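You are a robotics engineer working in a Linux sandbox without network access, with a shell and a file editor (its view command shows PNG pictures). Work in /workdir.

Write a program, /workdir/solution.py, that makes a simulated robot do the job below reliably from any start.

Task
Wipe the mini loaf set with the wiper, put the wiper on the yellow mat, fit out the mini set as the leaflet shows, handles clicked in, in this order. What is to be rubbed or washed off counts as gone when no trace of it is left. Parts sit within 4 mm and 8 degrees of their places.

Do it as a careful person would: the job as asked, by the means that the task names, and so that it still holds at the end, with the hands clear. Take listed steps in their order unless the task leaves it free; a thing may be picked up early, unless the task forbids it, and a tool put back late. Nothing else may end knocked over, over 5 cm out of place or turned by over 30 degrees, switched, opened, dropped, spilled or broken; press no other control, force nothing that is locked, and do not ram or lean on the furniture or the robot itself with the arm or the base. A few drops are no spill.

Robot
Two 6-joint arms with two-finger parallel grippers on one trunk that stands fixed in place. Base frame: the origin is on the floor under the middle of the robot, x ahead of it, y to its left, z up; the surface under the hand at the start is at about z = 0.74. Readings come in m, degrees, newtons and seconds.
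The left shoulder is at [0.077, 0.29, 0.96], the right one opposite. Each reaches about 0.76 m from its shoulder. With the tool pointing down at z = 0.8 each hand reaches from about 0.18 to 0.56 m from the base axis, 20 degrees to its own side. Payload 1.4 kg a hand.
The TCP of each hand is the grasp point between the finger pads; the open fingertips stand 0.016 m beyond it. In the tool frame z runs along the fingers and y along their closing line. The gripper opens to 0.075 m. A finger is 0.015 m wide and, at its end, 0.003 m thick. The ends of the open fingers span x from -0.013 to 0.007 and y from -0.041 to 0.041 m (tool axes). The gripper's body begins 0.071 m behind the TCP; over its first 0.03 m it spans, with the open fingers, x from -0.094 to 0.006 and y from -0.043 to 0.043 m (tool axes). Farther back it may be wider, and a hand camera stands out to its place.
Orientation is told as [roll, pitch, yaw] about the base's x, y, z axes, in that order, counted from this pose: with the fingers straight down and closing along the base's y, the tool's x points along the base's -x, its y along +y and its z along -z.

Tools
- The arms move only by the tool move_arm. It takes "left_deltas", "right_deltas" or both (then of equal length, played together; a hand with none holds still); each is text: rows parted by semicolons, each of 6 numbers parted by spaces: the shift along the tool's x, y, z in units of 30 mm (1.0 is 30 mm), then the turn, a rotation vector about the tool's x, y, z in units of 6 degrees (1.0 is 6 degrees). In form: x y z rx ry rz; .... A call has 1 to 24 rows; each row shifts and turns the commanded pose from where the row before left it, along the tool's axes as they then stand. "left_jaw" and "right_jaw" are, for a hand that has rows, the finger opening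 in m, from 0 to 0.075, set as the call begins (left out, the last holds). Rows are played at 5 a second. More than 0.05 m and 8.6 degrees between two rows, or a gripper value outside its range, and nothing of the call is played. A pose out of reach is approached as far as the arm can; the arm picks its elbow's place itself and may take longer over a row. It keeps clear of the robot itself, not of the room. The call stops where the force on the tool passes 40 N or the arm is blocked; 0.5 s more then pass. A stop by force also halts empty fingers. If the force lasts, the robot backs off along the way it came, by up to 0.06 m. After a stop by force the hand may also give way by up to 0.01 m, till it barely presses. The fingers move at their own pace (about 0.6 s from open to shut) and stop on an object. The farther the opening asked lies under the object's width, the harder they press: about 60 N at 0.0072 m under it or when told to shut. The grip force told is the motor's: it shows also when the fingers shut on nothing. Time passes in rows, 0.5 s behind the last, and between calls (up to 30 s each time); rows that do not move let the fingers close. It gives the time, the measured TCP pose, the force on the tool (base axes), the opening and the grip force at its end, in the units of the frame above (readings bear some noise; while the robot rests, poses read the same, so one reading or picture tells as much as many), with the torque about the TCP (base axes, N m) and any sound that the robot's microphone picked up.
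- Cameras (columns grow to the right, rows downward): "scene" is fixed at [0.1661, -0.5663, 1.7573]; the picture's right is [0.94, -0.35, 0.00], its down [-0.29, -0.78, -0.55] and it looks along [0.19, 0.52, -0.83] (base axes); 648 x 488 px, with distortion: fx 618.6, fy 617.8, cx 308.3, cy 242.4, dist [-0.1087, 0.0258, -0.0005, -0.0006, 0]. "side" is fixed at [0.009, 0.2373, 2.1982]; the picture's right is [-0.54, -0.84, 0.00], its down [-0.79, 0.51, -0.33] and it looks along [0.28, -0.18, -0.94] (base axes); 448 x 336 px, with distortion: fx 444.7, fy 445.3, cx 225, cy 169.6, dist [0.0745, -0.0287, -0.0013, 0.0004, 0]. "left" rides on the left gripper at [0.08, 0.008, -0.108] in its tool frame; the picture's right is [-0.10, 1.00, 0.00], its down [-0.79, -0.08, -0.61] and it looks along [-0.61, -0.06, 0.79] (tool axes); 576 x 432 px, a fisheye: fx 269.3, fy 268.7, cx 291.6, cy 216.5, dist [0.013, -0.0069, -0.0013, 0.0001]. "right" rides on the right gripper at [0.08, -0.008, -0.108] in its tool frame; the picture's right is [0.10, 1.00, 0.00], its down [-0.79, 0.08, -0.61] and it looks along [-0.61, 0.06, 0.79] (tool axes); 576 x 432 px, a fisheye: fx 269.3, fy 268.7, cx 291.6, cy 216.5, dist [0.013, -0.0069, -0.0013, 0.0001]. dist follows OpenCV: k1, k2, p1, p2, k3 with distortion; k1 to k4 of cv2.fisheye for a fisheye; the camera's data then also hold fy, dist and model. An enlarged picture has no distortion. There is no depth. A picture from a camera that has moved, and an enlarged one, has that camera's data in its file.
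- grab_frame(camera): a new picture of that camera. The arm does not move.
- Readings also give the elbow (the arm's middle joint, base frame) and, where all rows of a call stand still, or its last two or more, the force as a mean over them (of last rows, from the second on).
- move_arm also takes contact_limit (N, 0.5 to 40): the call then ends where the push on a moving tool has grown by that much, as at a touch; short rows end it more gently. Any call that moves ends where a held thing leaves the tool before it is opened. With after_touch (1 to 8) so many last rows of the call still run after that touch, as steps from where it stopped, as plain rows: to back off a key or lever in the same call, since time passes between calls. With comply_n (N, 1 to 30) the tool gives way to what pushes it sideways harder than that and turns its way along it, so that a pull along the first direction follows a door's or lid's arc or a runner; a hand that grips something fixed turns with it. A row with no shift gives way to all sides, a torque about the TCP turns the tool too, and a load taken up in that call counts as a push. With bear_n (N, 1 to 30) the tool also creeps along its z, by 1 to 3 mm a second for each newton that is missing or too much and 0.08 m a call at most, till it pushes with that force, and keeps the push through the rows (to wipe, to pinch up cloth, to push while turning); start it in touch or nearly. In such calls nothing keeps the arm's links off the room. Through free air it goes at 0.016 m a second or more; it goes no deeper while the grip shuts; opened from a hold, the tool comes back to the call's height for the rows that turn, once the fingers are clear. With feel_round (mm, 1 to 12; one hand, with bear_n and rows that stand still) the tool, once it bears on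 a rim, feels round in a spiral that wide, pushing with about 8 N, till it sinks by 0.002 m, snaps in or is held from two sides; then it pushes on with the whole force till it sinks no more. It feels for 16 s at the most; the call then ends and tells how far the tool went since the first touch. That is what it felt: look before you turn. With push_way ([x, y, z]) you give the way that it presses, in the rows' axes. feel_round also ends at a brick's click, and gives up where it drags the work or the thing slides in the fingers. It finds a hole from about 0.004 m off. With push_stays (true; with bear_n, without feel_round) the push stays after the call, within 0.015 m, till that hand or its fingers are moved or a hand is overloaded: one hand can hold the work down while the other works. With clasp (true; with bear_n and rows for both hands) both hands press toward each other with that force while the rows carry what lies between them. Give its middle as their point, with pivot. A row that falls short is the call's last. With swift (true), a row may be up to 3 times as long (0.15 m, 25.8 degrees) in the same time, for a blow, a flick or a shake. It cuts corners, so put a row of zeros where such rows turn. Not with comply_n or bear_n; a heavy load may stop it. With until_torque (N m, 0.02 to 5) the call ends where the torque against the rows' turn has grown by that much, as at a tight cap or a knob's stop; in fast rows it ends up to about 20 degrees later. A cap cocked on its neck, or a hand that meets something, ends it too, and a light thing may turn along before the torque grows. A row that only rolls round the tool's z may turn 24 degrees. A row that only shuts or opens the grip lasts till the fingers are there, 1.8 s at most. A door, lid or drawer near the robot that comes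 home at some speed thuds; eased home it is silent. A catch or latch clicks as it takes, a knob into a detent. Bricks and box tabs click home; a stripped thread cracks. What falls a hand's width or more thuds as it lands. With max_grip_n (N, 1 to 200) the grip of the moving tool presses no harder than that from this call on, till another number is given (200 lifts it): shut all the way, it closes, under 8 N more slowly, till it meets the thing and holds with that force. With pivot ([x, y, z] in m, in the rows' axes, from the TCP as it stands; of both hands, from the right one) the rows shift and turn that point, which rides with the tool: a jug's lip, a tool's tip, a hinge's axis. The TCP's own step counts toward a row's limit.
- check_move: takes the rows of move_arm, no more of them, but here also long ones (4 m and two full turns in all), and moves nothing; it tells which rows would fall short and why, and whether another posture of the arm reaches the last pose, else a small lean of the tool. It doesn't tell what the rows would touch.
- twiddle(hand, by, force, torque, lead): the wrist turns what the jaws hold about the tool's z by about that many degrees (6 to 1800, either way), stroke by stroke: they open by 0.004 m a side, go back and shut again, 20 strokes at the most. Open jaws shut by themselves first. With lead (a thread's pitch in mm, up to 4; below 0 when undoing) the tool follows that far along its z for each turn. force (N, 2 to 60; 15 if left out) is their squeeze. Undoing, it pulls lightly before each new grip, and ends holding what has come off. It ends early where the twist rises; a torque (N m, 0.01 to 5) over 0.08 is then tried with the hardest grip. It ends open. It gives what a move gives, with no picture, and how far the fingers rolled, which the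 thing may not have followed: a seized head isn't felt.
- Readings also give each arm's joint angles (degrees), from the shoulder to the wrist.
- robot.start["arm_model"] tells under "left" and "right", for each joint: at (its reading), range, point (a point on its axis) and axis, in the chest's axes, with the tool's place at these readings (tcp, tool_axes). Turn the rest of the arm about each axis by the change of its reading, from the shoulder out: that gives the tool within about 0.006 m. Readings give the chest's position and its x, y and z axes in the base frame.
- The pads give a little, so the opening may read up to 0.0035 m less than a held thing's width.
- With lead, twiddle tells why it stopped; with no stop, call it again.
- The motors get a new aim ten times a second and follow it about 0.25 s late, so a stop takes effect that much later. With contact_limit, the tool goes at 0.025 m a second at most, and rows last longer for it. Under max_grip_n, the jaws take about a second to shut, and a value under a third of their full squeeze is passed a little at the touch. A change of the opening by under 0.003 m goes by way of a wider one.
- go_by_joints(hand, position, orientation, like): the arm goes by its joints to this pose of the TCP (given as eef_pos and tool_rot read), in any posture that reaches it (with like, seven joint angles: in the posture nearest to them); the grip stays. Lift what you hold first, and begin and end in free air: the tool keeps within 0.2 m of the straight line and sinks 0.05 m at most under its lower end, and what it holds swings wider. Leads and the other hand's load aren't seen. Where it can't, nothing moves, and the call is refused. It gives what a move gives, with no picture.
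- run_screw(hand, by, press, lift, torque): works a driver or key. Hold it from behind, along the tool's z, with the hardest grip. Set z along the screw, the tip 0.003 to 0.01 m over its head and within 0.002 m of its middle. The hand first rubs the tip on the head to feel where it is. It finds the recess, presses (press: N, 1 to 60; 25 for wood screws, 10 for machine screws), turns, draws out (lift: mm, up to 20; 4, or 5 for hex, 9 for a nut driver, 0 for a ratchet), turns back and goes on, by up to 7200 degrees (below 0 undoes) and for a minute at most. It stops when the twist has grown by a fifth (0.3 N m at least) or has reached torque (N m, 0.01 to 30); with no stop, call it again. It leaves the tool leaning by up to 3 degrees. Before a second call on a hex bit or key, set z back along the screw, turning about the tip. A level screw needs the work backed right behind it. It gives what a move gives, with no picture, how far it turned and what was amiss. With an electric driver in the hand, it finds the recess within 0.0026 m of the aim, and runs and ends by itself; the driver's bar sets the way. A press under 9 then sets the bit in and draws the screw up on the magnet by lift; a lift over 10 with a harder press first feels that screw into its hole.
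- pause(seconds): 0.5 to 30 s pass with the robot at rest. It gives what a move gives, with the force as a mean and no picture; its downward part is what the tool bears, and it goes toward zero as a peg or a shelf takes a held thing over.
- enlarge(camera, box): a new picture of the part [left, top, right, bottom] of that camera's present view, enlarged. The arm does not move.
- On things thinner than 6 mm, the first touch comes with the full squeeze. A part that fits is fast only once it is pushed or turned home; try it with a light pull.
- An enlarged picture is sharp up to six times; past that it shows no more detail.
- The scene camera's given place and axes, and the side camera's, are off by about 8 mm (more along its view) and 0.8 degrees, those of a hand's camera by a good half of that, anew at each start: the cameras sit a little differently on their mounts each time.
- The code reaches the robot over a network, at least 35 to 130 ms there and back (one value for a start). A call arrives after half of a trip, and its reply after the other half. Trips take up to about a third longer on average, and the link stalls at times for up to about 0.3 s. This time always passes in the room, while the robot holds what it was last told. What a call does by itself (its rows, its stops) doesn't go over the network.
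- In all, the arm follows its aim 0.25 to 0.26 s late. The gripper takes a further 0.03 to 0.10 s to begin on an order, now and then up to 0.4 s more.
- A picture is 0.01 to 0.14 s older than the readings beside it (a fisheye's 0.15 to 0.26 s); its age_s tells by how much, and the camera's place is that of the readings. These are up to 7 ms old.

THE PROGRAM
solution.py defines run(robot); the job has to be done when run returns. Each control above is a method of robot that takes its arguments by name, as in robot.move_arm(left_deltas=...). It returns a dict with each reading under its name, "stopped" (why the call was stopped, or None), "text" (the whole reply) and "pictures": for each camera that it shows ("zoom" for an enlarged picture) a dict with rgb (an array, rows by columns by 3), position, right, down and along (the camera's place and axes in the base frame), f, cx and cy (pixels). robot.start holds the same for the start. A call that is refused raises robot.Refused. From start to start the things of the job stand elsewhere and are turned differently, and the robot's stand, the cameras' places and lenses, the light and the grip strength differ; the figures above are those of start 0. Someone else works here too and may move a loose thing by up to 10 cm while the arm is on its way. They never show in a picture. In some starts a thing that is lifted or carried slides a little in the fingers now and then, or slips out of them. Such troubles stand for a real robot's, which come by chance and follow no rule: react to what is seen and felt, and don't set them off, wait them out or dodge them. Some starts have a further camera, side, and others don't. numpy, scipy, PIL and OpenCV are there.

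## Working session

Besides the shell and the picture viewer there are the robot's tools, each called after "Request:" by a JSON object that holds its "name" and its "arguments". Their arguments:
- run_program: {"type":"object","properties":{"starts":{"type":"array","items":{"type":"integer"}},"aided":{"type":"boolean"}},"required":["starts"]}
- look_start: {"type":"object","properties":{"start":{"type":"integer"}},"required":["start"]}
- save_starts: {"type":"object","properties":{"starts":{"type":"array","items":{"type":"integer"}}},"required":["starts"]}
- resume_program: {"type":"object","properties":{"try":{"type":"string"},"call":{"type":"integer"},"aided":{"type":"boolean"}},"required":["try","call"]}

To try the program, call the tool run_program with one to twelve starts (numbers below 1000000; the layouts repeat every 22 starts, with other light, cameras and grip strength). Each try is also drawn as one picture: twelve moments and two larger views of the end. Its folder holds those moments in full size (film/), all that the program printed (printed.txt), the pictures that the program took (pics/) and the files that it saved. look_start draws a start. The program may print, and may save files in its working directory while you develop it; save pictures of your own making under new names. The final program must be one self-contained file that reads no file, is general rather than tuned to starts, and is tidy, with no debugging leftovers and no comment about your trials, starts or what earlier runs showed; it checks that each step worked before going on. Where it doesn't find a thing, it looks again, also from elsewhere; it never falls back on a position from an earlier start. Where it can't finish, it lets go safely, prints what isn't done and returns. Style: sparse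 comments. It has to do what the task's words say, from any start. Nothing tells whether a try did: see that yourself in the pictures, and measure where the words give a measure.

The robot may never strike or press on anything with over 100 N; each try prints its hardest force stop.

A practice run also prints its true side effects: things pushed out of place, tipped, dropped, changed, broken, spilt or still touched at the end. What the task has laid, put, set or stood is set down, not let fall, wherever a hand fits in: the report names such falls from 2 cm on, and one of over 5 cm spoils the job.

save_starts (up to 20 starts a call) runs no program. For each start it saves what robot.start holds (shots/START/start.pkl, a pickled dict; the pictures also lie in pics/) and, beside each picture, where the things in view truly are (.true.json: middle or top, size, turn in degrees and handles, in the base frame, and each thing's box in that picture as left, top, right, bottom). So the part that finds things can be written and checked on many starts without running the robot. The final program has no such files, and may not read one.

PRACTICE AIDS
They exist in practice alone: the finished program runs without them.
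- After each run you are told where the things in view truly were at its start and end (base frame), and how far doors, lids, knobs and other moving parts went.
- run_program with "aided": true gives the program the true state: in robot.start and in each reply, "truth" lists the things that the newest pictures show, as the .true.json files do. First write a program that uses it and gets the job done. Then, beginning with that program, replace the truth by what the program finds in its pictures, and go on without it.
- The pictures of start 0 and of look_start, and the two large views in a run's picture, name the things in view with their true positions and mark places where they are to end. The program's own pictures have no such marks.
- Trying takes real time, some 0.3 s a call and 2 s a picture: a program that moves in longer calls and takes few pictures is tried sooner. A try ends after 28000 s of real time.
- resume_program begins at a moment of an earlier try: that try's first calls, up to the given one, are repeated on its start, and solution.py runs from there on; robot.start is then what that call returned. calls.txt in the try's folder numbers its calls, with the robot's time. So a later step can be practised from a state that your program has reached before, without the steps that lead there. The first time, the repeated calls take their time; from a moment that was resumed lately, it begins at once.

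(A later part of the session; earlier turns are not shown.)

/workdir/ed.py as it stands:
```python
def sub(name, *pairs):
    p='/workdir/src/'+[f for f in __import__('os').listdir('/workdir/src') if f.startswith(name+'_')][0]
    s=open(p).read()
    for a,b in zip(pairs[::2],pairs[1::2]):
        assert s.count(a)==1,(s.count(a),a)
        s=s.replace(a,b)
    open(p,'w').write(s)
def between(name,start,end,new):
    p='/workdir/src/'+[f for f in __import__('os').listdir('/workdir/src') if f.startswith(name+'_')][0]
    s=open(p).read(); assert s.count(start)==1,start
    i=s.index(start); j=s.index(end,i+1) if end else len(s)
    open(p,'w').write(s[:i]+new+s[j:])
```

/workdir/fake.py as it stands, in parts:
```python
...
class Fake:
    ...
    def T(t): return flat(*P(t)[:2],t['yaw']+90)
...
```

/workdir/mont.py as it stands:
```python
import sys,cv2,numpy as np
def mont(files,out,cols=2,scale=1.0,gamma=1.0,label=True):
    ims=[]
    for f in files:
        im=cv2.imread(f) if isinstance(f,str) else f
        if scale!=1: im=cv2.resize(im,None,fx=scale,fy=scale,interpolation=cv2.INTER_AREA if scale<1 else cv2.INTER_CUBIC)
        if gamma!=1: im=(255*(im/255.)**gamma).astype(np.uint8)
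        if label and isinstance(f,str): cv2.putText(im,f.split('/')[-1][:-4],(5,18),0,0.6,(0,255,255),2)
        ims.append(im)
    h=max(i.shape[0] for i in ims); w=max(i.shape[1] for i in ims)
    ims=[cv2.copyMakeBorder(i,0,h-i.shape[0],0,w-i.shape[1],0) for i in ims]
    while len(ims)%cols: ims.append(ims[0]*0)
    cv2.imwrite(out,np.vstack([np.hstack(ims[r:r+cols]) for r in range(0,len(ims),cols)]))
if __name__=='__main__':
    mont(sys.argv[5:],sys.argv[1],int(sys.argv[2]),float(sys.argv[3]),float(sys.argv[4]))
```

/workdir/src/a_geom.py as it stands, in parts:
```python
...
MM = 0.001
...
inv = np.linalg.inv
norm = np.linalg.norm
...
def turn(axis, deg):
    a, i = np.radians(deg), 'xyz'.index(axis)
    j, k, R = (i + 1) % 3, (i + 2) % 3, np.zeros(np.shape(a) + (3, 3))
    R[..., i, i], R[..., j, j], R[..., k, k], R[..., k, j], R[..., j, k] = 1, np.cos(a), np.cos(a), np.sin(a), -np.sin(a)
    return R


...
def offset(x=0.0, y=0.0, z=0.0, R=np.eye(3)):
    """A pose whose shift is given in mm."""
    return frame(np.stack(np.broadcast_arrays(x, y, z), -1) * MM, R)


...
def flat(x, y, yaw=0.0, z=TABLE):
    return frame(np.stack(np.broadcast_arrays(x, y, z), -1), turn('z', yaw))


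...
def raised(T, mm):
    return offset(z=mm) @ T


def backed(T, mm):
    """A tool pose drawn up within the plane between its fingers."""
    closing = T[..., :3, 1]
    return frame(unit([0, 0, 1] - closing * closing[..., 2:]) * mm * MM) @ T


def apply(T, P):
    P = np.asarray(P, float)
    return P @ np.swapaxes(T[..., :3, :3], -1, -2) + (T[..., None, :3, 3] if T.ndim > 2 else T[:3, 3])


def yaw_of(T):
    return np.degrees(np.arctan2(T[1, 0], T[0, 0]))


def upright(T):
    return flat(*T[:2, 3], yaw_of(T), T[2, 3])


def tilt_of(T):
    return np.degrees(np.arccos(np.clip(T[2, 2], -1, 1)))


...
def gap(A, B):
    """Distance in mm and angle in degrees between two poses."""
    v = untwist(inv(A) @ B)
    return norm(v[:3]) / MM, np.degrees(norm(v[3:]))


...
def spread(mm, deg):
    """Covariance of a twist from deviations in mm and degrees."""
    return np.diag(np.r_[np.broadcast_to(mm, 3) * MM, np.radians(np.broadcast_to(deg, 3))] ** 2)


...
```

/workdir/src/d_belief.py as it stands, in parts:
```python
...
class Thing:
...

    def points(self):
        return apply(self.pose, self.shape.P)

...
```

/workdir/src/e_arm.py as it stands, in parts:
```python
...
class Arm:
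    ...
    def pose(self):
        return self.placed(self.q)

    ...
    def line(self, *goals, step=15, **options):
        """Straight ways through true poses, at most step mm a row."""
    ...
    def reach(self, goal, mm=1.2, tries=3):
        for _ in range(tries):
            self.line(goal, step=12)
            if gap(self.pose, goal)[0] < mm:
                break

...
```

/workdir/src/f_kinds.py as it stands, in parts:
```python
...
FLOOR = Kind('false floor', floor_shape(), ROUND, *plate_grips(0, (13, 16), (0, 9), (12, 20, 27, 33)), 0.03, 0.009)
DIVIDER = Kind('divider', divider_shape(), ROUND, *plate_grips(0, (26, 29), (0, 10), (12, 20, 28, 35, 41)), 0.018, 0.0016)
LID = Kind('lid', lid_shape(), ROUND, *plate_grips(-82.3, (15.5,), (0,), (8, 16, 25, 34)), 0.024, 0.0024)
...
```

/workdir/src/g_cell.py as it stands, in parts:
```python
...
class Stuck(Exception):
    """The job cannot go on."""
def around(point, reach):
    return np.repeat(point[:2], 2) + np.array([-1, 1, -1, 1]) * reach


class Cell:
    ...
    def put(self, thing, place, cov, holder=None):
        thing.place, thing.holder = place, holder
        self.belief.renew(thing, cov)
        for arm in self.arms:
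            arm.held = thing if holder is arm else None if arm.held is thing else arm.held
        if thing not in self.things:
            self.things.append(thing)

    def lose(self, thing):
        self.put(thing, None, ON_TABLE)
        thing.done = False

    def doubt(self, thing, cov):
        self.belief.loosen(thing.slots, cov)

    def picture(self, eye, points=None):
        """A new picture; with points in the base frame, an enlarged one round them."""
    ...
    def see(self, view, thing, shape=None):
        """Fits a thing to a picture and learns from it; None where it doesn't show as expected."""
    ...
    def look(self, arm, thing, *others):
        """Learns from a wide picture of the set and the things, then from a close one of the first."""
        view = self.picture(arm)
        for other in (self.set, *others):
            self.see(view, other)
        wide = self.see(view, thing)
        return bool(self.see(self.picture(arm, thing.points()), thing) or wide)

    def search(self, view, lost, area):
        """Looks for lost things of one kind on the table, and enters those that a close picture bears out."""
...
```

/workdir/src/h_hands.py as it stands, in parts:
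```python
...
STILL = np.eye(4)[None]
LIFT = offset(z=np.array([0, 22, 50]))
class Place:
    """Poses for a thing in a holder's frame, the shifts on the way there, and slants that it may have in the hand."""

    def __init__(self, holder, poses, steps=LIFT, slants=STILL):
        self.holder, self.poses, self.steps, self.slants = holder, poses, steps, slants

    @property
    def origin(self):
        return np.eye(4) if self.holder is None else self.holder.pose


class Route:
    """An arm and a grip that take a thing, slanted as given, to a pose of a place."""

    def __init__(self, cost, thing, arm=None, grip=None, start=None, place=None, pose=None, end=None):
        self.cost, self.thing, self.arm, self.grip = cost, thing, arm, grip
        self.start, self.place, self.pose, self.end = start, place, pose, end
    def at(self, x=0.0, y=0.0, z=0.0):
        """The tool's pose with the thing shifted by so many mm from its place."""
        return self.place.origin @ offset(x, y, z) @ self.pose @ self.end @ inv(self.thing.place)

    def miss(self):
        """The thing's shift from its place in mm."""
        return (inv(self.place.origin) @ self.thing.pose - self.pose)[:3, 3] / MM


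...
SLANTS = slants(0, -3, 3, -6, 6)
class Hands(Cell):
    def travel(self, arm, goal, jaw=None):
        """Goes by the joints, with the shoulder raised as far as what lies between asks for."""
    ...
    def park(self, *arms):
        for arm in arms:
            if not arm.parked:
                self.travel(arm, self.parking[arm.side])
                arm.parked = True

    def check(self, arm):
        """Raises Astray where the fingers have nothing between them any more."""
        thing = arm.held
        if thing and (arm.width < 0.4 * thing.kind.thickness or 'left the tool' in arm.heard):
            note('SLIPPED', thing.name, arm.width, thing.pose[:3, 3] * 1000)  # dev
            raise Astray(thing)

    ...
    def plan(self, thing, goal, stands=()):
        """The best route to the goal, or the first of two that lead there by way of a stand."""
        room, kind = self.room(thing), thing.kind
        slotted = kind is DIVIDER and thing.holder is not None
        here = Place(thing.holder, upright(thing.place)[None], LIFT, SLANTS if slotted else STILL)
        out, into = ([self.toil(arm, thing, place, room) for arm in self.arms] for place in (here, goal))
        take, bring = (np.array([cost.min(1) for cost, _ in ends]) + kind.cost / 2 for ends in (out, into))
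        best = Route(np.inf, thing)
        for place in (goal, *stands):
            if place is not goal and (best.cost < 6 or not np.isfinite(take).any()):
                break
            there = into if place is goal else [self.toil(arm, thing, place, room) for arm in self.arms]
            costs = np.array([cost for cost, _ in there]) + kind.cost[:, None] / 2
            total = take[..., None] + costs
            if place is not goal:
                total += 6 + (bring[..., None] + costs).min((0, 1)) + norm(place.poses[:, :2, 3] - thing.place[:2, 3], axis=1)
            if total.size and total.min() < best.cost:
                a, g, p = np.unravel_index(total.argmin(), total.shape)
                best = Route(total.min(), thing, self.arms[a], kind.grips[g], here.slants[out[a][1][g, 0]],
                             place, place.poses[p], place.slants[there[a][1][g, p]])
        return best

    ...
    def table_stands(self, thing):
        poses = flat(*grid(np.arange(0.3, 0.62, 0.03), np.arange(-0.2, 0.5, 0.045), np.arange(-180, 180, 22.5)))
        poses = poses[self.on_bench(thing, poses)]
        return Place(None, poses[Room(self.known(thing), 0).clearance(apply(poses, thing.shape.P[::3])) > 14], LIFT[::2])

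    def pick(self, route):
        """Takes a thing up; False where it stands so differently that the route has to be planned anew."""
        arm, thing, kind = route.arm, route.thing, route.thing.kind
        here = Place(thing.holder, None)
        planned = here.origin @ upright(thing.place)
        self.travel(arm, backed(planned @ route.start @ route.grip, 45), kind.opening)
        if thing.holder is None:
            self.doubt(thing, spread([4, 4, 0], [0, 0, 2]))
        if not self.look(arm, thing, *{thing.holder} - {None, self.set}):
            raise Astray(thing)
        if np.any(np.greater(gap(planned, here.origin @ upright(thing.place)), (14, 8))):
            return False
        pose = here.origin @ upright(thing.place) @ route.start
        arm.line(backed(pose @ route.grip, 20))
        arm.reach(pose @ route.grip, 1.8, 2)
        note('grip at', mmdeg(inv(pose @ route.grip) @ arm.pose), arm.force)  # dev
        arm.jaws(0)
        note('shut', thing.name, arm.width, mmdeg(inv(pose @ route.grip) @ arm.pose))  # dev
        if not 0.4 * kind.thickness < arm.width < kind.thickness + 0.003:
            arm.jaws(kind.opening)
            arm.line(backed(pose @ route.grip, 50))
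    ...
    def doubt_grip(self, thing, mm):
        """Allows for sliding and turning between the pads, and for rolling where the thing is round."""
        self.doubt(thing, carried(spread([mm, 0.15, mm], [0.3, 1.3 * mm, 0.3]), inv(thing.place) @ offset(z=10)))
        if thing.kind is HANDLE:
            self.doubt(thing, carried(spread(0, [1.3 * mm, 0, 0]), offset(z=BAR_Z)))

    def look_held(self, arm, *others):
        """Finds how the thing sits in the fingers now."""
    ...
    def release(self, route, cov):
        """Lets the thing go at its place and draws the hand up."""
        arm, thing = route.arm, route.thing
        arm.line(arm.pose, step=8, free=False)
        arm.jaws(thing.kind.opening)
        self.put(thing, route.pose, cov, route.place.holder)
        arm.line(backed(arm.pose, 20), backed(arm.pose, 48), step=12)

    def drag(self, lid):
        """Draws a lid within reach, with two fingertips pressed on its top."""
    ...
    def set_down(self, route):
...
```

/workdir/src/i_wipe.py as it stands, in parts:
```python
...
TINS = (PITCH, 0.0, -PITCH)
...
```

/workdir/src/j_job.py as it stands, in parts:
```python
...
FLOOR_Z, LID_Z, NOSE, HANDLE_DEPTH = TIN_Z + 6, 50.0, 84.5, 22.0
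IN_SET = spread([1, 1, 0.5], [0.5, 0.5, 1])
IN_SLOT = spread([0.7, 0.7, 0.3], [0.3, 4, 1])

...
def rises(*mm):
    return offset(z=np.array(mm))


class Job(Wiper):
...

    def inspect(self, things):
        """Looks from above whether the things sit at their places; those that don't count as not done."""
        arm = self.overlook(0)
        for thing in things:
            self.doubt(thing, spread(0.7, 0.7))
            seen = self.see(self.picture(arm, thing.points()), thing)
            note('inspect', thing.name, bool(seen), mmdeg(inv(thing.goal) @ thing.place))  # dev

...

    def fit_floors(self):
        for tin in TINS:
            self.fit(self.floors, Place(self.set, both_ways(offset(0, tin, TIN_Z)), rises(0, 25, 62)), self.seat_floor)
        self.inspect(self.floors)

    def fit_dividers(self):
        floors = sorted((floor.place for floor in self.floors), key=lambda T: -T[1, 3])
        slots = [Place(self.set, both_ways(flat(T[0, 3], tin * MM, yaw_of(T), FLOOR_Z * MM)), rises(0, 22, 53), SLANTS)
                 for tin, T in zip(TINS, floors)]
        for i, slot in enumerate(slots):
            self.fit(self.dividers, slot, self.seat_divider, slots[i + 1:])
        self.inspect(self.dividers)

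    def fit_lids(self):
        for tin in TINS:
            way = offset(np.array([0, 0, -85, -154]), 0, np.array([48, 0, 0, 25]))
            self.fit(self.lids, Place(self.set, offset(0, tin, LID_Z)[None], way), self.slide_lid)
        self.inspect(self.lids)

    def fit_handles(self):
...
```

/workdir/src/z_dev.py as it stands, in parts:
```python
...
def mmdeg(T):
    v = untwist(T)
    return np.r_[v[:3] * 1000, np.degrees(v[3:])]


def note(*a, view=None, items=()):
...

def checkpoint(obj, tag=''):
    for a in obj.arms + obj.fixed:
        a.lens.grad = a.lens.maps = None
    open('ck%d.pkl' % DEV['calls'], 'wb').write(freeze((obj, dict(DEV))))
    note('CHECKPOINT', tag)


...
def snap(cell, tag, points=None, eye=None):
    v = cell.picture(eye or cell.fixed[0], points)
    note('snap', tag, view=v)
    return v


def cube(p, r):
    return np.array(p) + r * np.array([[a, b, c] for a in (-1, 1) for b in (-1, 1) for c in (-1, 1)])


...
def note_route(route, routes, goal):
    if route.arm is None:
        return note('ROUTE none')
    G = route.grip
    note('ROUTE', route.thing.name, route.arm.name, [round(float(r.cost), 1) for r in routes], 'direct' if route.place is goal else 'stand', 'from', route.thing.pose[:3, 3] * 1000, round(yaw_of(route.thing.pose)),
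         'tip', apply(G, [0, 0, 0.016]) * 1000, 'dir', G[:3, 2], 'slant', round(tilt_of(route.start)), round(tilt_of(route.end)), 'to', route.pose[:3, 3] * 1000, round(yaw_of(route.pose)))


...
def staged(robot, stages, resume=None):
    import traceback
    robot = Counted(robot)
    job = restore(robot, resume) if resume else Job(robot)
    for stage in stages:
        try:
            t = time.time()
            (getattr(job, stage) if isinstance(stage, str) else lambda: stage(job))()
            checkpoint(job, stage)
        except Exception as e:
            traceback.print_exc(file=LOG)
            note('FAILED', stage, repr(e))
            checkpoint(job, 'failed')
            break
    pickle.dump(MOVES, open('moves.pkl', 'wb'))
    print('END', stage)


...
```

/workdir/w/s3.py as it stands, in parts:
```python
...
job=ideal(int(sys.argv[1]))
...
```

```bash
cd /workdir; HIDE="see (left|right) w|travel|see scene|see side" ./lg 19 2 | tail -70; ls runs/019_start2 | tr '\n' ' '
```

```text
129 242s ROUTE lid left [9.9, 6.6, inf] stand from [450.05 337.8  739.94] -85 tip [-82.3   0.   15.5] dir [ 0.    0.28 -0.96] slant 0 0 to [510. 295. 740.] 0
133 251s see left z lid s 0.78 t 0.44 n 162 off 1.6 [-0.2  0.   0.7  0.1 -0.  -0. ] [v133_57]
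135 258s grip at [ 0.99 -0.45 -1.02  0.07  0.09  0.03] [0.6 0.1 1.8]
136 259s shut lid 0.0019 [ 1.45 -0.21 -0.41 -0.04  0.09 -0.01]
138 261s CHECKPOINT picked
142 266s see left z lid s 0.81 t 0.23 n 135 off 1.3 [-0.4 -0.   0.2  0.1 -0.  -0. ] [v142_60]
147 275s ROUTE lid left [0.1] direct from [510. 295. 740.] 0 tip [-82.3   0.   15.5] dir [ 0.   -0.28 -0.96] slant 0 0 to [ 0. 98. 50.] 0
152 283s see left z lid s 0.81 t 0.67 n 158 off 0.7 [ 0.  -0.2  0.2 -0.1  0.1 -0. ] [v152_63]
154 288s grip at [ 0.27 -0.1   0.59 -0.26  0.17 -0.42] [-1.8  1.1  1.5]
155 289s shut lid 0.0022 [ 0.29 -0.5   0.64 -0.17  0.18 -0.45]
157 291s CHECKPOINT picked
161 295s see left z lid s 0.83 t 0.51 n 137 off 0.9 [-0.2 -0.1  0.  -0.1  0.1 -0. ] [v161_66]
166 301s see left z lid s 0.87 t 0.53 n 137 off 0.7 [-0.1 -0.1  0.  -0.2  0.  -0. ] [v166_69]
166 301s nose [-69.22  -0.98  11.55  -0.13   1.89  -0.27] [-0.2 -0.1 -1.2]
167 305s nose [-65.83  -0.88   7.02  -0.13   1.4    0.08] [-0.3 -0.5  0. ]
168 306s nose [-62.89  -0.63   2.38  -0.29   0.16   0.05] [-2.9  0.3  3.1]
171 307s see left z lid s 0.82 t 0.58 n 137 off 1.9 [ 0.3 -0.   0.3 -0.1 -0.4 -0.1] [v171_72]
172 307s snap lid [v172_73]
172 307s nose [-61.79  -1.12   8.33  -0.24  -1.53  -0.09] [-1.4  0.2  3.4]
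177 313s see left z lid s 0.89 t 0.55 n 137 off 2.2 [-0.2 -0.2 -0.3 -0.1  0.4  0. ] [v177_76]
177 313s nose [-70.34   1.32   7.13  -0.28   3.37   0.19] [-0.5 -1.4 -0.9]
178 317s nose [-69.75   1.4    3.21  -0.2    2.31   0.04] [ 0.6  0.2 -0.6]
179 318s nose [-64.71   0.63  -1.49  -0.26   1.17   0.01] [-0.3  0.1  1.5]
182 320s see left z lid s 0.88 t 0.52 n 137 off 0.9 [ 0.1 -0.1  0.2 -0.1 -0.1 -0.1] [v182_79]
183 320s snap lid [v183_80]
183 320s nose [-64.27   0.55   0.76  -0.23   0.61  -0.06] [ 0.  -0.1  2.1]
184 324s nose [-54.3   -0.74  -0.06  -0.11   0.64  -0.12] [-1.5  1.3  1.6]
185 325s nose [-41.9   -0.43   0.6    0.05   0.19  -0.21] [-2.   1.3  1. ]
188 326s see left z lid s 0.81 t 0.56 n 137 off 0.4 [-0.   0.   0.2  0.   0.  -0.1] [v188_83]
188 326s nose [-41.62   0.04   1.12   0.32   0.06  -0.17] [-2.2  0.2  0.6]
189 331s nose [-17.27  -0.42   1.25   0.31  -0.06  -0.15] [-2.   1.1  1. ]
190 333s nose [30.84  0.37  1.35  0.35 -0.24 -0.09] [-2.7  0.4  0.8]
191 335s nose [85.51  1.58 -0.77  0.53  1.   -0.32] [-2.1  0.3  0.7]
194 336s see left z lid s 0.74 t 0.56 n 137 off 0.6 [-0.  -0.1  0.2 -0.1 -0.1 -0. ] [v194_86]
194 336s nose [84.8   0.42 -0.07  0.08  0.76 -0.37] [-2.8 -0.1  0.5]
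195 336s snap lid [v195_87]
198 343s ROUTE lid left [6.7, inf] stand from [331.46 297.62 739.92] -87 tip [-82.3   0.   15.5] dir [ 0.    0.28 -0.96] slant 0 0 to [360. 295. 740.] -180
202 350s see left z lid s 0.80 t 0.50 n 163 off 1.8 [-0.1 -0.   0.8  0.1 -0.1  0. ] [v202_90]
204 355s grip at [ 0.58 -0.76 -0.12  0.21  0.25 -0.06] [ 0.3 -0.9  0.5]
205 356s shut lid 0.0025 [ 0.62 -0.62  0.28  0.1   0.05 -0.1 ]
207 358s TEXT ['stopped in row 2 (left hand): the held thing left the tool; the commanded pose is now the measured one']
207 358s SLIPPED lid 0.0002 [333.27 299.14 780.65]
210 361s snap slipped [v210_91]
214 366s snap slipped [v214_92]
Traceback (most recent call last):
<run_path>.Astray: <<run_path>.Thing object at 0x7f5c8da657f0>
During handling of the above exception, another exception occurred:
Traceback (most recent call last):
<run_path>.Stuck: slipped
214 366s FAILED fit_lids Stuck('slipped')
214 366s CHECKPOINT failed
calls.txt ck138.pkl ck157.pkl ck214.pkl film film.png log.txt moves.pkl pics printed.txt solution.py v132_55.jpg v132_56.jpg v133_57.jpg v141_58.jpg v141_59.jpg v142_60.jpg v151_61.jpg v151_62.jpg v152_63.jpg v160_64.jpg v160_65.jpg v161_66.jpg v165_67.jpg v165_68.jpg v166_69.jpg v170_70.jpg v170_71.jpg v171_72.jpg v172_73.jpg v176_74.jpg v176_75.jpg v177_76.jpg v181_77.jpg v181_78.jpg v182_79.jpg v183_80.jpg v187_81.jpg v187_82.jpg v188_83.jpg v193_84.jpg v193_85.jpg v194_86.jpg v195_87.jpg v201_88.jpg v201_89.jpg v202_90.jpg v210_91.jpg v214_92.jpg 
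```

```bash
cd /workdir/runs/019_start2; python3 ../../mont.py /workdir/tmp/a.png 3 0.8 1.0 v171_72.jpg v172_73.jpg v183_80.jpg v195_87.jpg v202_90.jpg v214_92.jpg
```

```text
(no output)
```

View /workdir/tmp/a.png

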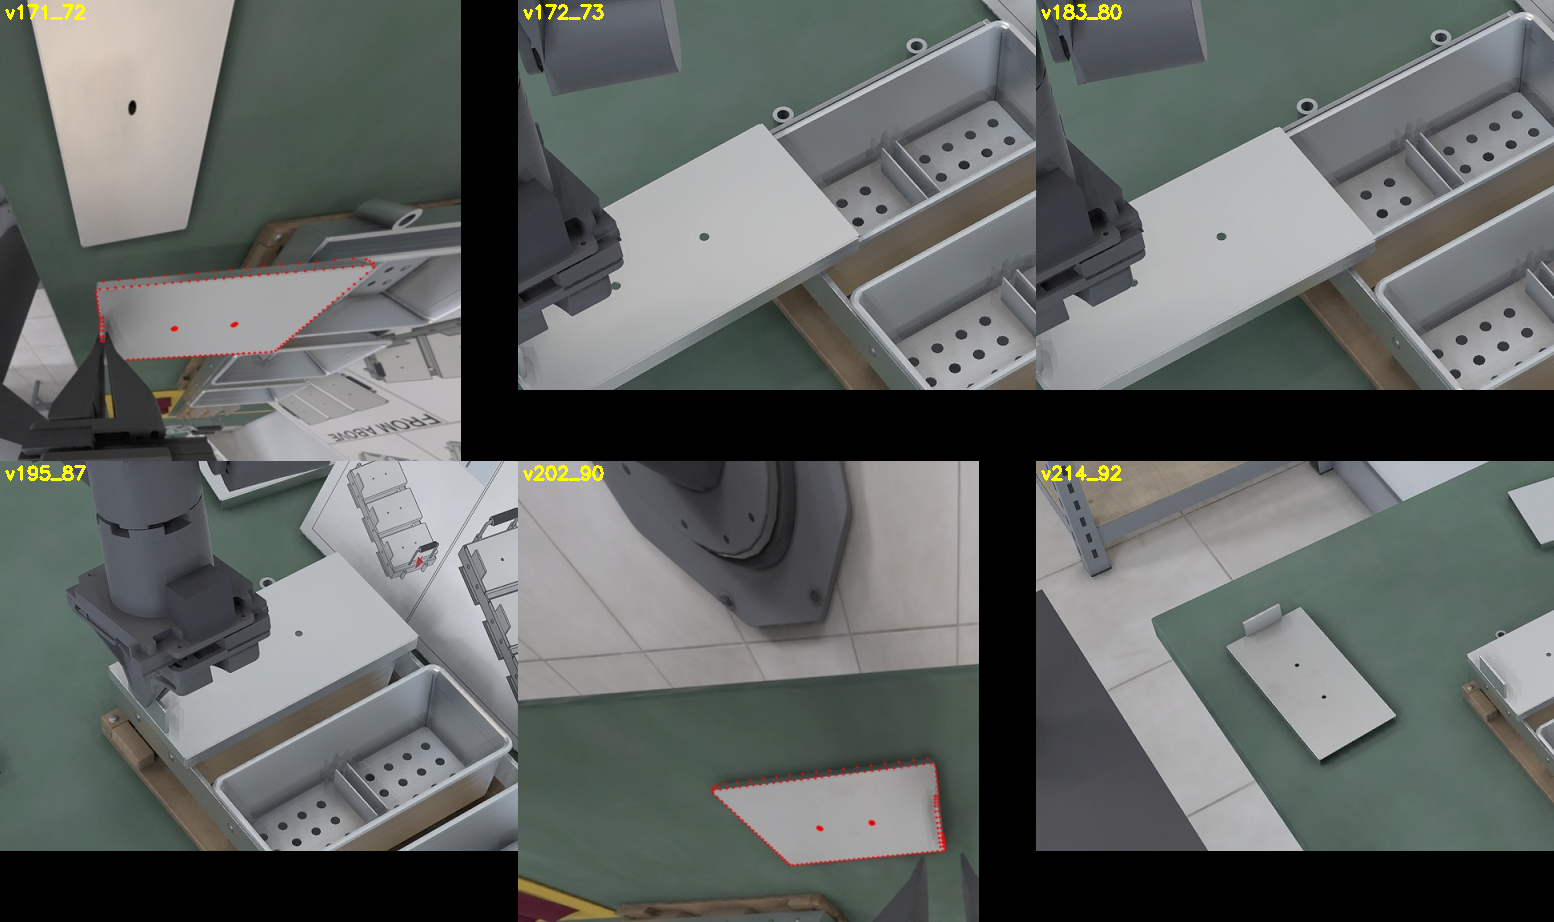

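```bash
cd /workdir/runs; for d in 018_* 019_* 017_*; do echo $d $(ls -l --time-style=+%H:%M:%S -tr $d | awk 'NR==2{print $6,$7} END{print $6,$7}') $(tail -1 $d/calls.txt); done; nproc; uptime; ls -l --time-style=+%H:%M:%S 018_start11 | head -20
```

```text
018_start11 00:00:00 film.png 21:18:38 film 87 272.9 s enlarge
018_start2 00:00:00 film.png 21:08:48 film 203 342.1 s enlarge
018_start3 00:00:00 film.png 21:03:42 film 70 131.5 s enlarge
018_start4 00:00:00 film.png 21:05:26 film 118 190.2 s enlarge
018_start6 00:00:00 film.png 21:03:43 film 82 147.3 s move_arm
018_start7 00:00:00 film.png 21:03:32 film 77 132.0 s move_arm
019_start2 00:00:00 film.png 21:30:14 film 214 366.1 s enlarge
017_start11 00:00:00 film.png 20:13:56 film 154 312.7 s enlarge
017_start20 00:00:00 film.png 20:17:41 film 175 357.6 s enlarge
017_start3 00:00:00 film.png 19:59:10 film 82 169.8 s grab_frame
017_start4 00:00:00 film.png 19:56:38 film 29 71.1 s grab_frame
017_start6 00:00:00 film.png 19:59:22 film 77 166.9 s grab_frame
017_start7 00:00:00 film.png 20:00:03 film 116 191.1 s grab_frame
2
 21:31:25 up  3:55,  0 users,  load average: 0.18, 0.18, 0.26
total 14256
-rw-r--r-- 1 agent agent    1676 00:00:00 calls.txt
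-rw-r--r-- 1 agent agent 4073192 21:01:20 ck26.pkl
-rw-r--r-- 1 agent agent 4088203 21:18:22 ck87.pkl
drwxr-xr-x 2 agent agent    4096 21:18:38 film
-rw-r--r-- 1 agent agent 1249060 00:00:00 film.png
-rw-r--r-- 1 agent agent    5928 21:18:22 log.txt
-rw-r--r-- 1 agent agent   17971 21:18:22 moves.pkl
drwxr-xr-x 2 agent agent    4096 21:18:22 pics
-rw-r--r-- 1 agent agent       9 21:18:22 printed.txt
-rw-r--r-- 1 agent agent   84581 20:58:53 solution.py
-rw-r--r-- 1 agent agent  142197 21:18:02 tin079_98.png
-rw-r--r-- 1 agent agent  141176 21:18:12 tin083_0.png
-rw-r--r-- 1 agent agent  135127 21:18:22 tin087_-98.png
-rw-r--r-- 1 agent agent   84213 20:59:17 v006_1.jpg
-rw-r--r-- 1 agent agent   69782 20:59:34 v007_2.jpg
-rw-r--r-- 1 agent agent   68905 20:59:39 v008_3.jpg
-rw-r--r-- 1 agent agent   71137 20:59:45 v009_4.jpg
-rw-r--r-- 1 agent agent   71403 21:00:01 v010_5.jpg
-rw-r--r-- 1 agent agent   55679 21:00:17 v011_6.jpg
```

```bash
cd /workdir; HIDE="see (left|right) w|travel|see scene|see side|truth" ./lg 18 11 "CHECKPOINT survey" | tail -40; cd runs/018_start11; python3 ../../mont.py /workdir/tmp/a.png 1 1.0 1.0 tin*.png
```

```text
26 67s CHECKPOINT survey
26 67s stroke costs [[0.4, inf], [0.4, inf], [1.6, 49.4]]
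30 80s pinch left 0.42250000000000004 [ 381.44 -119.74  750.  ] 4360 [ 373.93 -119.74  758.13] 7.946914805911897e-15 28.0
34 89s cloth near (array([ 382.29, -114.62,  750.  ]), 4659) [v034_25]
38 102s pinched 0.0027
44 130s wiped [-2.7  0.6  3.7] 0.0027
48 149s wiped [-4.1  0.1  4.5] 0.0027
55 178s wiped [-3.9  1.   4. ] 0.0027
59 197s wiped [-4.6  0.3  3.7] 0.0027
66 225s wiped [ 2.2 -1.2  2.3] 0.0027
70 244s wiped [-2.6  0.1  3. ] 0.0027
71 246s lay left [ 372.51 -123.61  770.13] 7.946914805911897e-15 28.0
75 255s overlook 98.0 left 0.5102040816326531 90.28985677258859
78 262s fingers left score 0.84 off 0.9 [-0.09  0.01  0.29 -0.12  0.05 -0.01]
79 262s overlook 0.0 left 0.6349519743022087 90.17765331916631
82 267s fingers left score 0.85 off 0.8 [-0.14 -0.1   0.17 -0.05 -0.04 -0.08]
83 267s overlook -98.0 left 1.6704551975608675 75.26060806680468
86 271s fingers left score 0.82 off 1.1 [-0.14 -0.09  0.25 -0.09 -0.08 -0.09]
87 271s CHECKPOINT wipe
```

View /workdir/tmp/a.png

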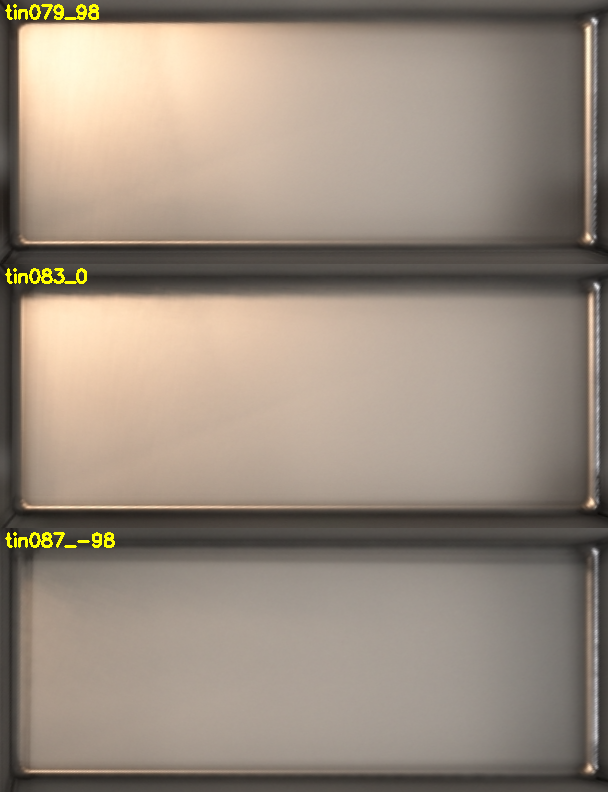

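```bash
cd /workdir; cat > tmp/e.py <<'EOF'
from ed import *
between('j', "    def inspect(self, things):", "    def fit_floors", '''    def sits(self, arm, thing, place):
        """Looks whether a thing sits at one of the poses of a place."""
        seen = self.look(arm, thing)
        misses = [gap(place.origin @ pose, thing.pose) for pose in place.poses]
        note('sits', thing.name, seen, mmdeg(inv(place.origin @ place.poses[np.argmin([m[1] for m in misses])]) @ thing.pose))  # dev
        return seen and any(mm < 3.6 and deg < 7 for mm, deg in misses)

    def lower(self, route, *heights, x=0.0, y=0.0):
        for z in heights:
            route.arm.line(route.at(x, y, z), step=9)
            note('lower', route.thing.name, z, route.miss(), route.arm.force)  # dev
            self.check(route.arm)

    def press(self, route, z, x=0.0, y=0.0):
        """Aims below what the thing will meet, and tells how high it stays."""
        route.arm.line(route.at(x, y, z), step=5, free=False)
        note('press', route.thing.name, z, route.miss(), route.arm.force)  # dev
        self.check(route.arm)
        return route.miss()[2]

    def seat_floor(self, route):
        self.travel(route.arm, route.at(z=62))
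        self.look_held(route.arm)
        self.lower(route, 25, 8)
        self.press(route, -4)
        self.release(route, IN_SET)

    def seat_divider(self, route):
        arm = route.arm
        self.travel(arm, route.at(z=53))
        self.look_held(arm)
        for x in (0, 1.8, -1.8, 3.6, -3.6):
            self.lower(route, 32, 25, 20, x=x)
            if self.press(route, -4, x) < 13:
                break
        self.release(route, IN_SLOT)

    def slide_lid(self, route):
        """Lays the lid's nose, which has no lips, over the rim, and pushes the lid home from there."""
        arm, lid = route.arm, route.thing

        def nose(x, y, z, dip=2.0):
            return route.place.origin @ route.pose @ offset(x, y, z, turn('y', dip)) @ offset(-NOSE) @ inv(lid.place)

        def nose_at():
            self.check(arm)
            note('nose', mmdeg(inv(route.place.origin @ route.pose) @ lid.pose @ offset(NOSE)), arm.force)  # dev
            return apply(inv(route.place.origin @ route.pose) @ lid.pose, [NOSE * MM, 0, 0]) / MM

        for x in (-73, -73, -70, -75, -72):
            self.travel(arm, nose(x, 0, 22))
            self.look_held(arm)
            arm.reach(nose(x, 0, 10), 2)
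            nose_at()  # dev
            arm.line(nose(x, 0, -5), step=4, free=False)
            if nose_at()[2] > 0:
                arm.line(nose(x, 6, -6), nose(x, -6, -6), nose(x, 0, -5), step=3, free=False)
            self.look_held(arm)
            if abs(nose_at()[2]) < 3.5:
                arm.line(nose(-55, 0, -5, 1.5), nose(-40, 0, -4, 1), step=6, free=False)
                if nose_at()[0] > -52:
                    break
            arm.line(nose(x - 8, 0, 0), step=6, free=False)
        else:
            raise Stuck('a lid does not go on')
        arm.line(nose(-20, 0, -3, 0.5), nose(30, 0, -2, 0), nose(NOSE + 8, 0, 0, 0), step=10, free=False)
        for beyond in (16, 26):
            if nose_at()[0] < NOSE - 1.5:
                arm.line(nose(NOSE + beyond, 0, 0, 0), step=6, free=False)
        self.release(route, IN_SET)
        self.doubt(self.set, SET_PLAY)

    def click_handle(self, route):
        arm, handle = route.arm, route.thing
        self.travel(arm, route.at(z=HANDLE_DEPTH + 25))
        self.look_held(arm)
        for x, y in ((0, 0), (0, 0), (2, 0), (-2, 0), (0, 2), (0, -2), (3.5, 0), (-3.5, 0)):
            arm.reach(route.at(x, y, HANDLE_DEPTH + 8), 1.5, 2)
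            self.check(arm)
            self.doubt_grip(handle, 0.7)
            view = self.picture(arm, np.r_[handle.points(), handle.points() - [0, 0, 0.014]])
            self.see(view, handle)
            self.see(view, self.set)
            self.lower(route, HANDLE_DEPTH + 4, HANDLE_DEPTH + 1, x=x, y=y)
            if self.press(route, 6, x, y) > HANDLE_DEPTH - 6:
                continue
            for z in (-8, -20, -30, -40, -50, -62):
                sunk = self.press(route, z)
                if 'snap' in arm.heard:
                    return self.release(route, IN_SET)
                if sunk < -14:
                    break
            arm.line(arm.pose, raised(arm.pose, 15), free=False)
        raise Stuck('a handle does not click in')

    def fit(self, things, goal, insert, stands=()):
        """Brings one of the things to the goal, by way of a stand where no grip does it in one."""
        things = [thing for thing in things if not thing.done]
        for _ in range(8):
            try:
                routes = [self.plan(thing, goal) for thing in things]
                if min(route.cost for route in routes) > 6:
                    routes = [self.plan(thing, goal, stands or [self.table_stands(thing)]) for thing in things]
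                route = min(routes, key=lambda route: route.cost)
                note_route(route, routes, goal)  # dev
                if route.cost > 14 and things[0].kind is LID:
                    self.drag(min(things, key=lambda lid: lid.pose[0, 3]))
                    continue
                if not np.isfinite(route.cost):
                    raise Stuck('no way to bring a ' + things[0].name)
                if not self.pick(route):
                    continue
                things = [route.thing]
                self.route = route; checkpoint(self, 'picked')  # dev
                if route.place.holder is None:
                    self.set_down(route)
                    continue
                insert(route)
                if not self.sits(route.arm, route.thing, route.place):
                    snap(self, 'notsits', cube(route.thing.pose[:3, 3], 0.06))  # dev
                if route.place is goal:
                    route.thing.done = True
                    return
            except Astray as astray:
                thing, arm = astray.thing, astray.thing.holder
                near = thing.pose[:3, 3]
                if isinstance(arm, Arm):  # dev
                    self.lose(thing); arm.line(backed(arm.pose, 70), jaw=0.03); snap(self, 'slipped', None, arm); self.park(arm); snap(self, 'slipped', cube(near, 0.09)); snap(self, 'slipped')  # dev
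                    self.route = route; checkpoint(self, 'slipped')  # dev
                    if norm((goal.origin @ goal.poses[0])[:2, 3] - near[:2]) < 0.02:  # dev
                        self.put(thing, goal.poses[0], IN_SET, self.set)  # dev
                        thing.done = True  # dev
                        return  # dev
                self.lose(thing)
                if thing.kind in (FLOOR, LID):  # dev
                    self.park(*self.arms); self.search(self.picture(self.fixed[0]), [thing], around(near, 0.2))  # dev
                if thing.place is None:  # dev
                    note('GIVEN UP', thing.name); thing.done = True  # dev
                    return  # dev
        raise Stuck('a %s does not go to its place' % things[0].name)

''')
sub('j', "        self.inspect(self.floors)\n", "", "        self.inspect(self.dividers)\n", "", "        self.inspect(self.lids)\n", "",
    "IN_SLOT = spread(", "SET_PLAY = spread([1.2, 1.2, 0], [0, 0, 0.3])\nIN_SLOT = spread(",
    "floors = sorted((floor.place for floor in self.floors), key=lambda T: -T[1, 3])", "floors = sorted((floor.place for floor in self.floors if floor.holder), key=lambda T: -T[1, 3])",
    "flat(T[0, 3], tin * MM, yaw_of(T), FLOOR_Z * MM)), rises(0, 22, 53), SLANTS)\n                 for tin, T in zip(TINS, floors)]", "flat(*T[:2, 3], yaw_of(T), FLOOR_Z * MM)), rises(0, 22, 53), SLANTS) for T in floors]")
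sub('h', "here = Place(thing.holder, upright(thing.place)[None], LIFT, SLANTS if slotted else STILL)", "here = Place(thing.holder, thing.stance[None], LIFT, SLANTS if thing.slotted else STILL)",
 "        slotted = kind is DIVIDER and thing.holder is not None\n", "",
 "planned = here.origin @ upright(thing.place)", "planned = here.origin @ thing.stance",
 "gap(planned, here.origin @ upright(thing.place))", "gap(planned, here.origin @ thing.stance)",
 "pose = here.origin @ upright(thing.place) @ route.start", "pose = here.origin @ thing.stance @ route.start")
sub('d', "    def points(self):", '''    @property
    def slotted(self):
        return self.kind is DIVIDER and self.holder is not None and tilt_of(self.place) < 15

    @property
    def stance(self):
        """Its place, less the lean that a slot allows."""
        return upright(self.place) if self.slotted else self.place

    def points(self):''')
sub('z', "            note('FAILED', stage, repr(e))\n            checkpoint(job, 'failed')\n            break", "            note('FAILED', stage, repr(e))\n            checkpoint(job, 'failed')\n            if any(a.held for a in job.arms) or stage == 'survey':\n                break")
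sub('z', "    for a in obj.arms + obj.fixed:\n        a.lens.grad = a.lens.maps = None\n", "    for a in obj.arms + obj.fixed:\n        a.lens.grad = a.lens.maps = a.lens.rgb = None\n        a.lens.c = {k: v for k, v in a.lens.c.items() if k != 'rgb'}\n")
EOF
./py tmp/e.py; cat > w/r1.py <<'EOF'


def run(robot):
    staged(robot, ['survey', 'fit_floors', 'fit_dividers', 'fit_lids', 'fit_handles', lambda job: (job.park(*job.arms), snap(job, 'end', job.set.points()))])
EOF
./mk w/r1.py; cat fake.py | head -70; cat w/s3.py
```

```text
1884 solution.py
from dev import *
class Fake:
    class Refused(Exception): pass
    def __init__(s,i):
        s.start=pickle.load(open(f'/workdir/shots/{i}/start.pkl','rb'))
        s.T={n:frame(s.start[n+'_eef_pos'],Rotation.from_euler('xyz',s.start[n+'_tool_rot'],degrees=True).as_matrix()@DOWN) for n in ('left','right')}
        s.w={'left':0.075,'right':0.075}; s.clock=0; s.thick=lambda n:0.002
    def reply(s,**k):
        r=dict(text='clock snap',stopped=None,clock=s.clock,pictures={})
        for n in s.T:
            r[n+'_eef_pos']=s.T[n][:3,3]; r[n+'_tool_rot']=Rotation.from_matrix(s.T[n][:3,:3]@DOWN).as_euler('xyz',degrees=True)
            r[n+'_gripper_width']=s.w[n]; r[n+'_wrist_force']=r[n+'_torque']=[0,0,0]
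        r.update(k); return r
    def move_arm(s,**k):
        for n in s.T:
            if n+'_deltas' in k:
                rows=np.array([r.split() for r in k[n+'_deltas'].split(';')],float); assert len(rows)<=24
                for r in rows:
                    assert norm(r[:3])*0.03<=0.05 and norm(r[3:])*6<=8.6,r
                    s.T[n]=s.T[n]@twist(r*np.repeat([0.03,np.radians(6)],3))
                s.clock+=0.2*len(rows)+0.6
                if n+'_jaw' in k: s.w[n]=k[n+'_jaw'] or s.thick(n)
        return s.reply()
    def go_by_joints(s,**k): return s.reply()
    def pause(s,seconds): s.clock+=seconds; return s.reply()
    def grab_frame(s,camera): return s.reply(pictures={camera:s.start['pictures'][camera]})
    def enlarge(s,camera,box):
        v=View(s.start['pictures'][camera]); c=v.c
        mid=np.array([box[0]+box[2],box[1]+box[3]])/2; h=(box[2]-box[0])/2; k=288/h
        z=dict(c); z.pop('dist',None); z.pop('model',None); z['f']=z['fy']=c['f']*k; z['cx']=288+(c['cx']-mid[0])*k; z['cy']=288+(c['cy']-mid[1])*k
        u,w=np.meshgrid(np.arange(576)+.5,np.arange(576)+.5)
        z['rgb']=v.colours(np.dstack([(u-z['cx'])/z['f'],(w-z['cy'])/z['f'],np.ones_like(u)]))[0]
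        return s.reply(pictures={'zoom':z})
def ideal(i):
    """A job whose things stand at the truth and whose looks always succeed."""
    r=Fake(i); job=Job(Counted(r))
    P=lambda t:np.array(t.get('centre',t.get('top')))
    def T(t): return flat(*P(t)[:2],t['yaw']+90)
    job.put(job.set,T(named(i,'loaf set')[0]),ON_TABLE); sy=job.set.pose[1,3]
    job.put(job.rack,flat(0.56,sy-0.234),ON_TABLE)
    for th,t in zip(job.floors,named(i,'floor')): job.put(th,T(t),ON_TABLE)
    for th,t in zip(job.lids,named(i,'lid')): job.put(th,T(t),ON_TABLE)
    for thing, place in zip(job.dividers + job.handles, np.r_[SLOTS, HOLES]): job.put(thing,place,ON_TABLE,job.rack)
    job.mat=Thing(Kind('mat',block_shape(105,95,0,4))); job.put(job.mat,flat(0.385,sy-0.278),ON_TABLE)
    corners = np.concatenate([apply(thing.pose, thing.shape.corners()).reshape(-1, 3) for thing in (job.mat, job.rack,*job.floors,*job.lids)])
    job.bounds = ConvexHull(corners[:, :2]).equations
    job.look=lambda *a:True; job.see=lambda *a:True; job.see_fingers=lambda *a:True
    job.press=lambda route,z,x=0,y=0: (route.arm.line(route.at(x,y,max(z,0))),max(z,0))[1]
    job.cloth_cells=lambda *a:np.array([[0.385,sy-0.278,0.75]])
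    def thick(n):
        a=job.left if n=='left' else job.right
        near=[t for t in job.known() if t.kind.thickness and t.kind is not CLOTH]
        t=min(near,key=lambda t:norm(apply(t.pose@t.kind.grips[0],[0,0,0])-a.pose[:3,3]))
        return t.kind.thickness if norm(apply(t.pose@t.kind.grips[0],[0,0,0])-a.pose[:3,3])<0.05 else 0.003
    r.thick=thick
    return job
from fake import *
os.chdir('/workdir/tmp')
job=ideal(int(sys.argv[1]))
for st in sys.argv[2:]:
    t=time.time()
    getattr(job,st)()
    print('=====',st,time.time()-t)
```

```bash
cd /workdir; ./py w/s3.py 2 fit_floors fit_dividers fit_lids fit_handles 2>&1 | grep -E "=====|Error|Stuck|ROUTE|DRAG|Traceback|line " | cut -c1-170
```

```text
0 0s ROUTE false floor left [0.3, 0.3, 0.3] direct from [344. 151. 740.] 1 tip [ 0.  0. 13.] dir [ 0.   -0.45 -0.89] slant 0 0 to [ 0.  98.   7.5] 0
Traceback (most recent call last):
  File "/workdir/w/s3.py", line 6, in <module>
  File "/workdir/src/j_job.py", line 183, in fit_floors
  File "/workdir/src/j_job.py", line 153, in fit
  File "/workdir/src/z_dev.py", line 71, in checkpoint
  File "/workdir/src/z_dev.py", line 63, in freeze
AttributeError: Can't get local object 'ideal.<locals>.<lambda>'
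```

```bash
cd /workdir; cat > tmp/e.py <<'EOF'
from ed import *
sub('z', "def checkpoint(obj, tag=''):\n", "def checkpoint(obj, tag=''):\n    if os.environ.get('OFFLINE'):\n        return\n")
EOF
./py tmp/e.py; ./py w/s3.py 2 fit_floors fit_dividers fit_lids fit_handles 2>&1 | grep -E "=====|Error|Stuck|ROUTE|DRAG|Traceback|line " | cut -c1-170; ./mk w/r1.py
```

```text
0 0s ROUTE false floor left [0.3, 0.3, 0.3] direct from [344. 151. 740.] 1 tip [ 0.  0. 13.] dir [ 0.   -0.45 -0.89] slant 0 0 to [ 0.  98.   7.5] 0
16 21s ROUTE false floor left [1.5, 1.5] direct from [350. -44. 740.] 176 tip [ 0.  0. 13.] dir [ 0.    0.54 -0.84] slant 0 0 to [0.  0.  7.5] 180
29 38s ROUTE false floor right [1.7] direct from [360.  54. 740.] -10 tip [ 0.  0. 13.] dir [ 0.    0.54 -0.84] slant 0 0 to [  0.  -98.    7.5] 0
===== fit_floors 0.6150689125061035
45 66s ROUTE divider right [11.6, 12.0, 17.3] stand from [ 522. -174.  744.] 0 tip [ 0.  0. 26.] dir [ 0.    0.57 -0.82] slant 0 0 to [  0.  -98.   13.5] 0
59 82s ROUTE divider left [3.6] direct from [540.  -38.  753.5] 0 tip [ 0.  0. 26.] dir [ 0.   -0.66 -0.75] slant 3 0 to [ 0.  98.  13.5] 0
77 111s ROUTE divider right [6.4, 11.7] direct from [ 560. -174.  744.] 0 tip [ 0.  0. 26.] dir [ 0.    0.66 -0.75] slant 0 3 to [ 0.   0.  13.5] 0
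94 138s ROUTE divider right [7.4] direct from [ 598. -174.  744.] 0 tip [ 0.  0. 26.] dir [ 0.    0.66 -0.75] slant 6 0 to [  0.  -98.   13.5] 0
===== fit_dividers 5.717755317687988
108 155s ROUTE lid left [10.6, 6.6, inf] stand from [457. 331. 740.] -85 tip [-82.3   0.   15.5] dir [ 0.    0.28 -0.96] slant 0 0 to [510. 295. 740.] 0
122 179s ROUTE lid left [0.2] direct from [510. 295. 740.] 0 tip [-82.3   0.   15.5] dir [ 0.   -0.28 -0.96] slant 0 0 to [ 0. 98. 50.] 0
Traceback (most recent call last):
  File "/workdir/w/s3.py", line 6, in <module>
  File "/workdir/src/j_job.py", line 194, in fit_lids
  File "/workdir/src/j_job.py", line 157, in fit
  File "/workdir/src/j_job.py", line 104, in slide_lid
    raise Stuck('a lid does not go on')
dev.Stuck: a lid does not go on
1886 solution.py
```

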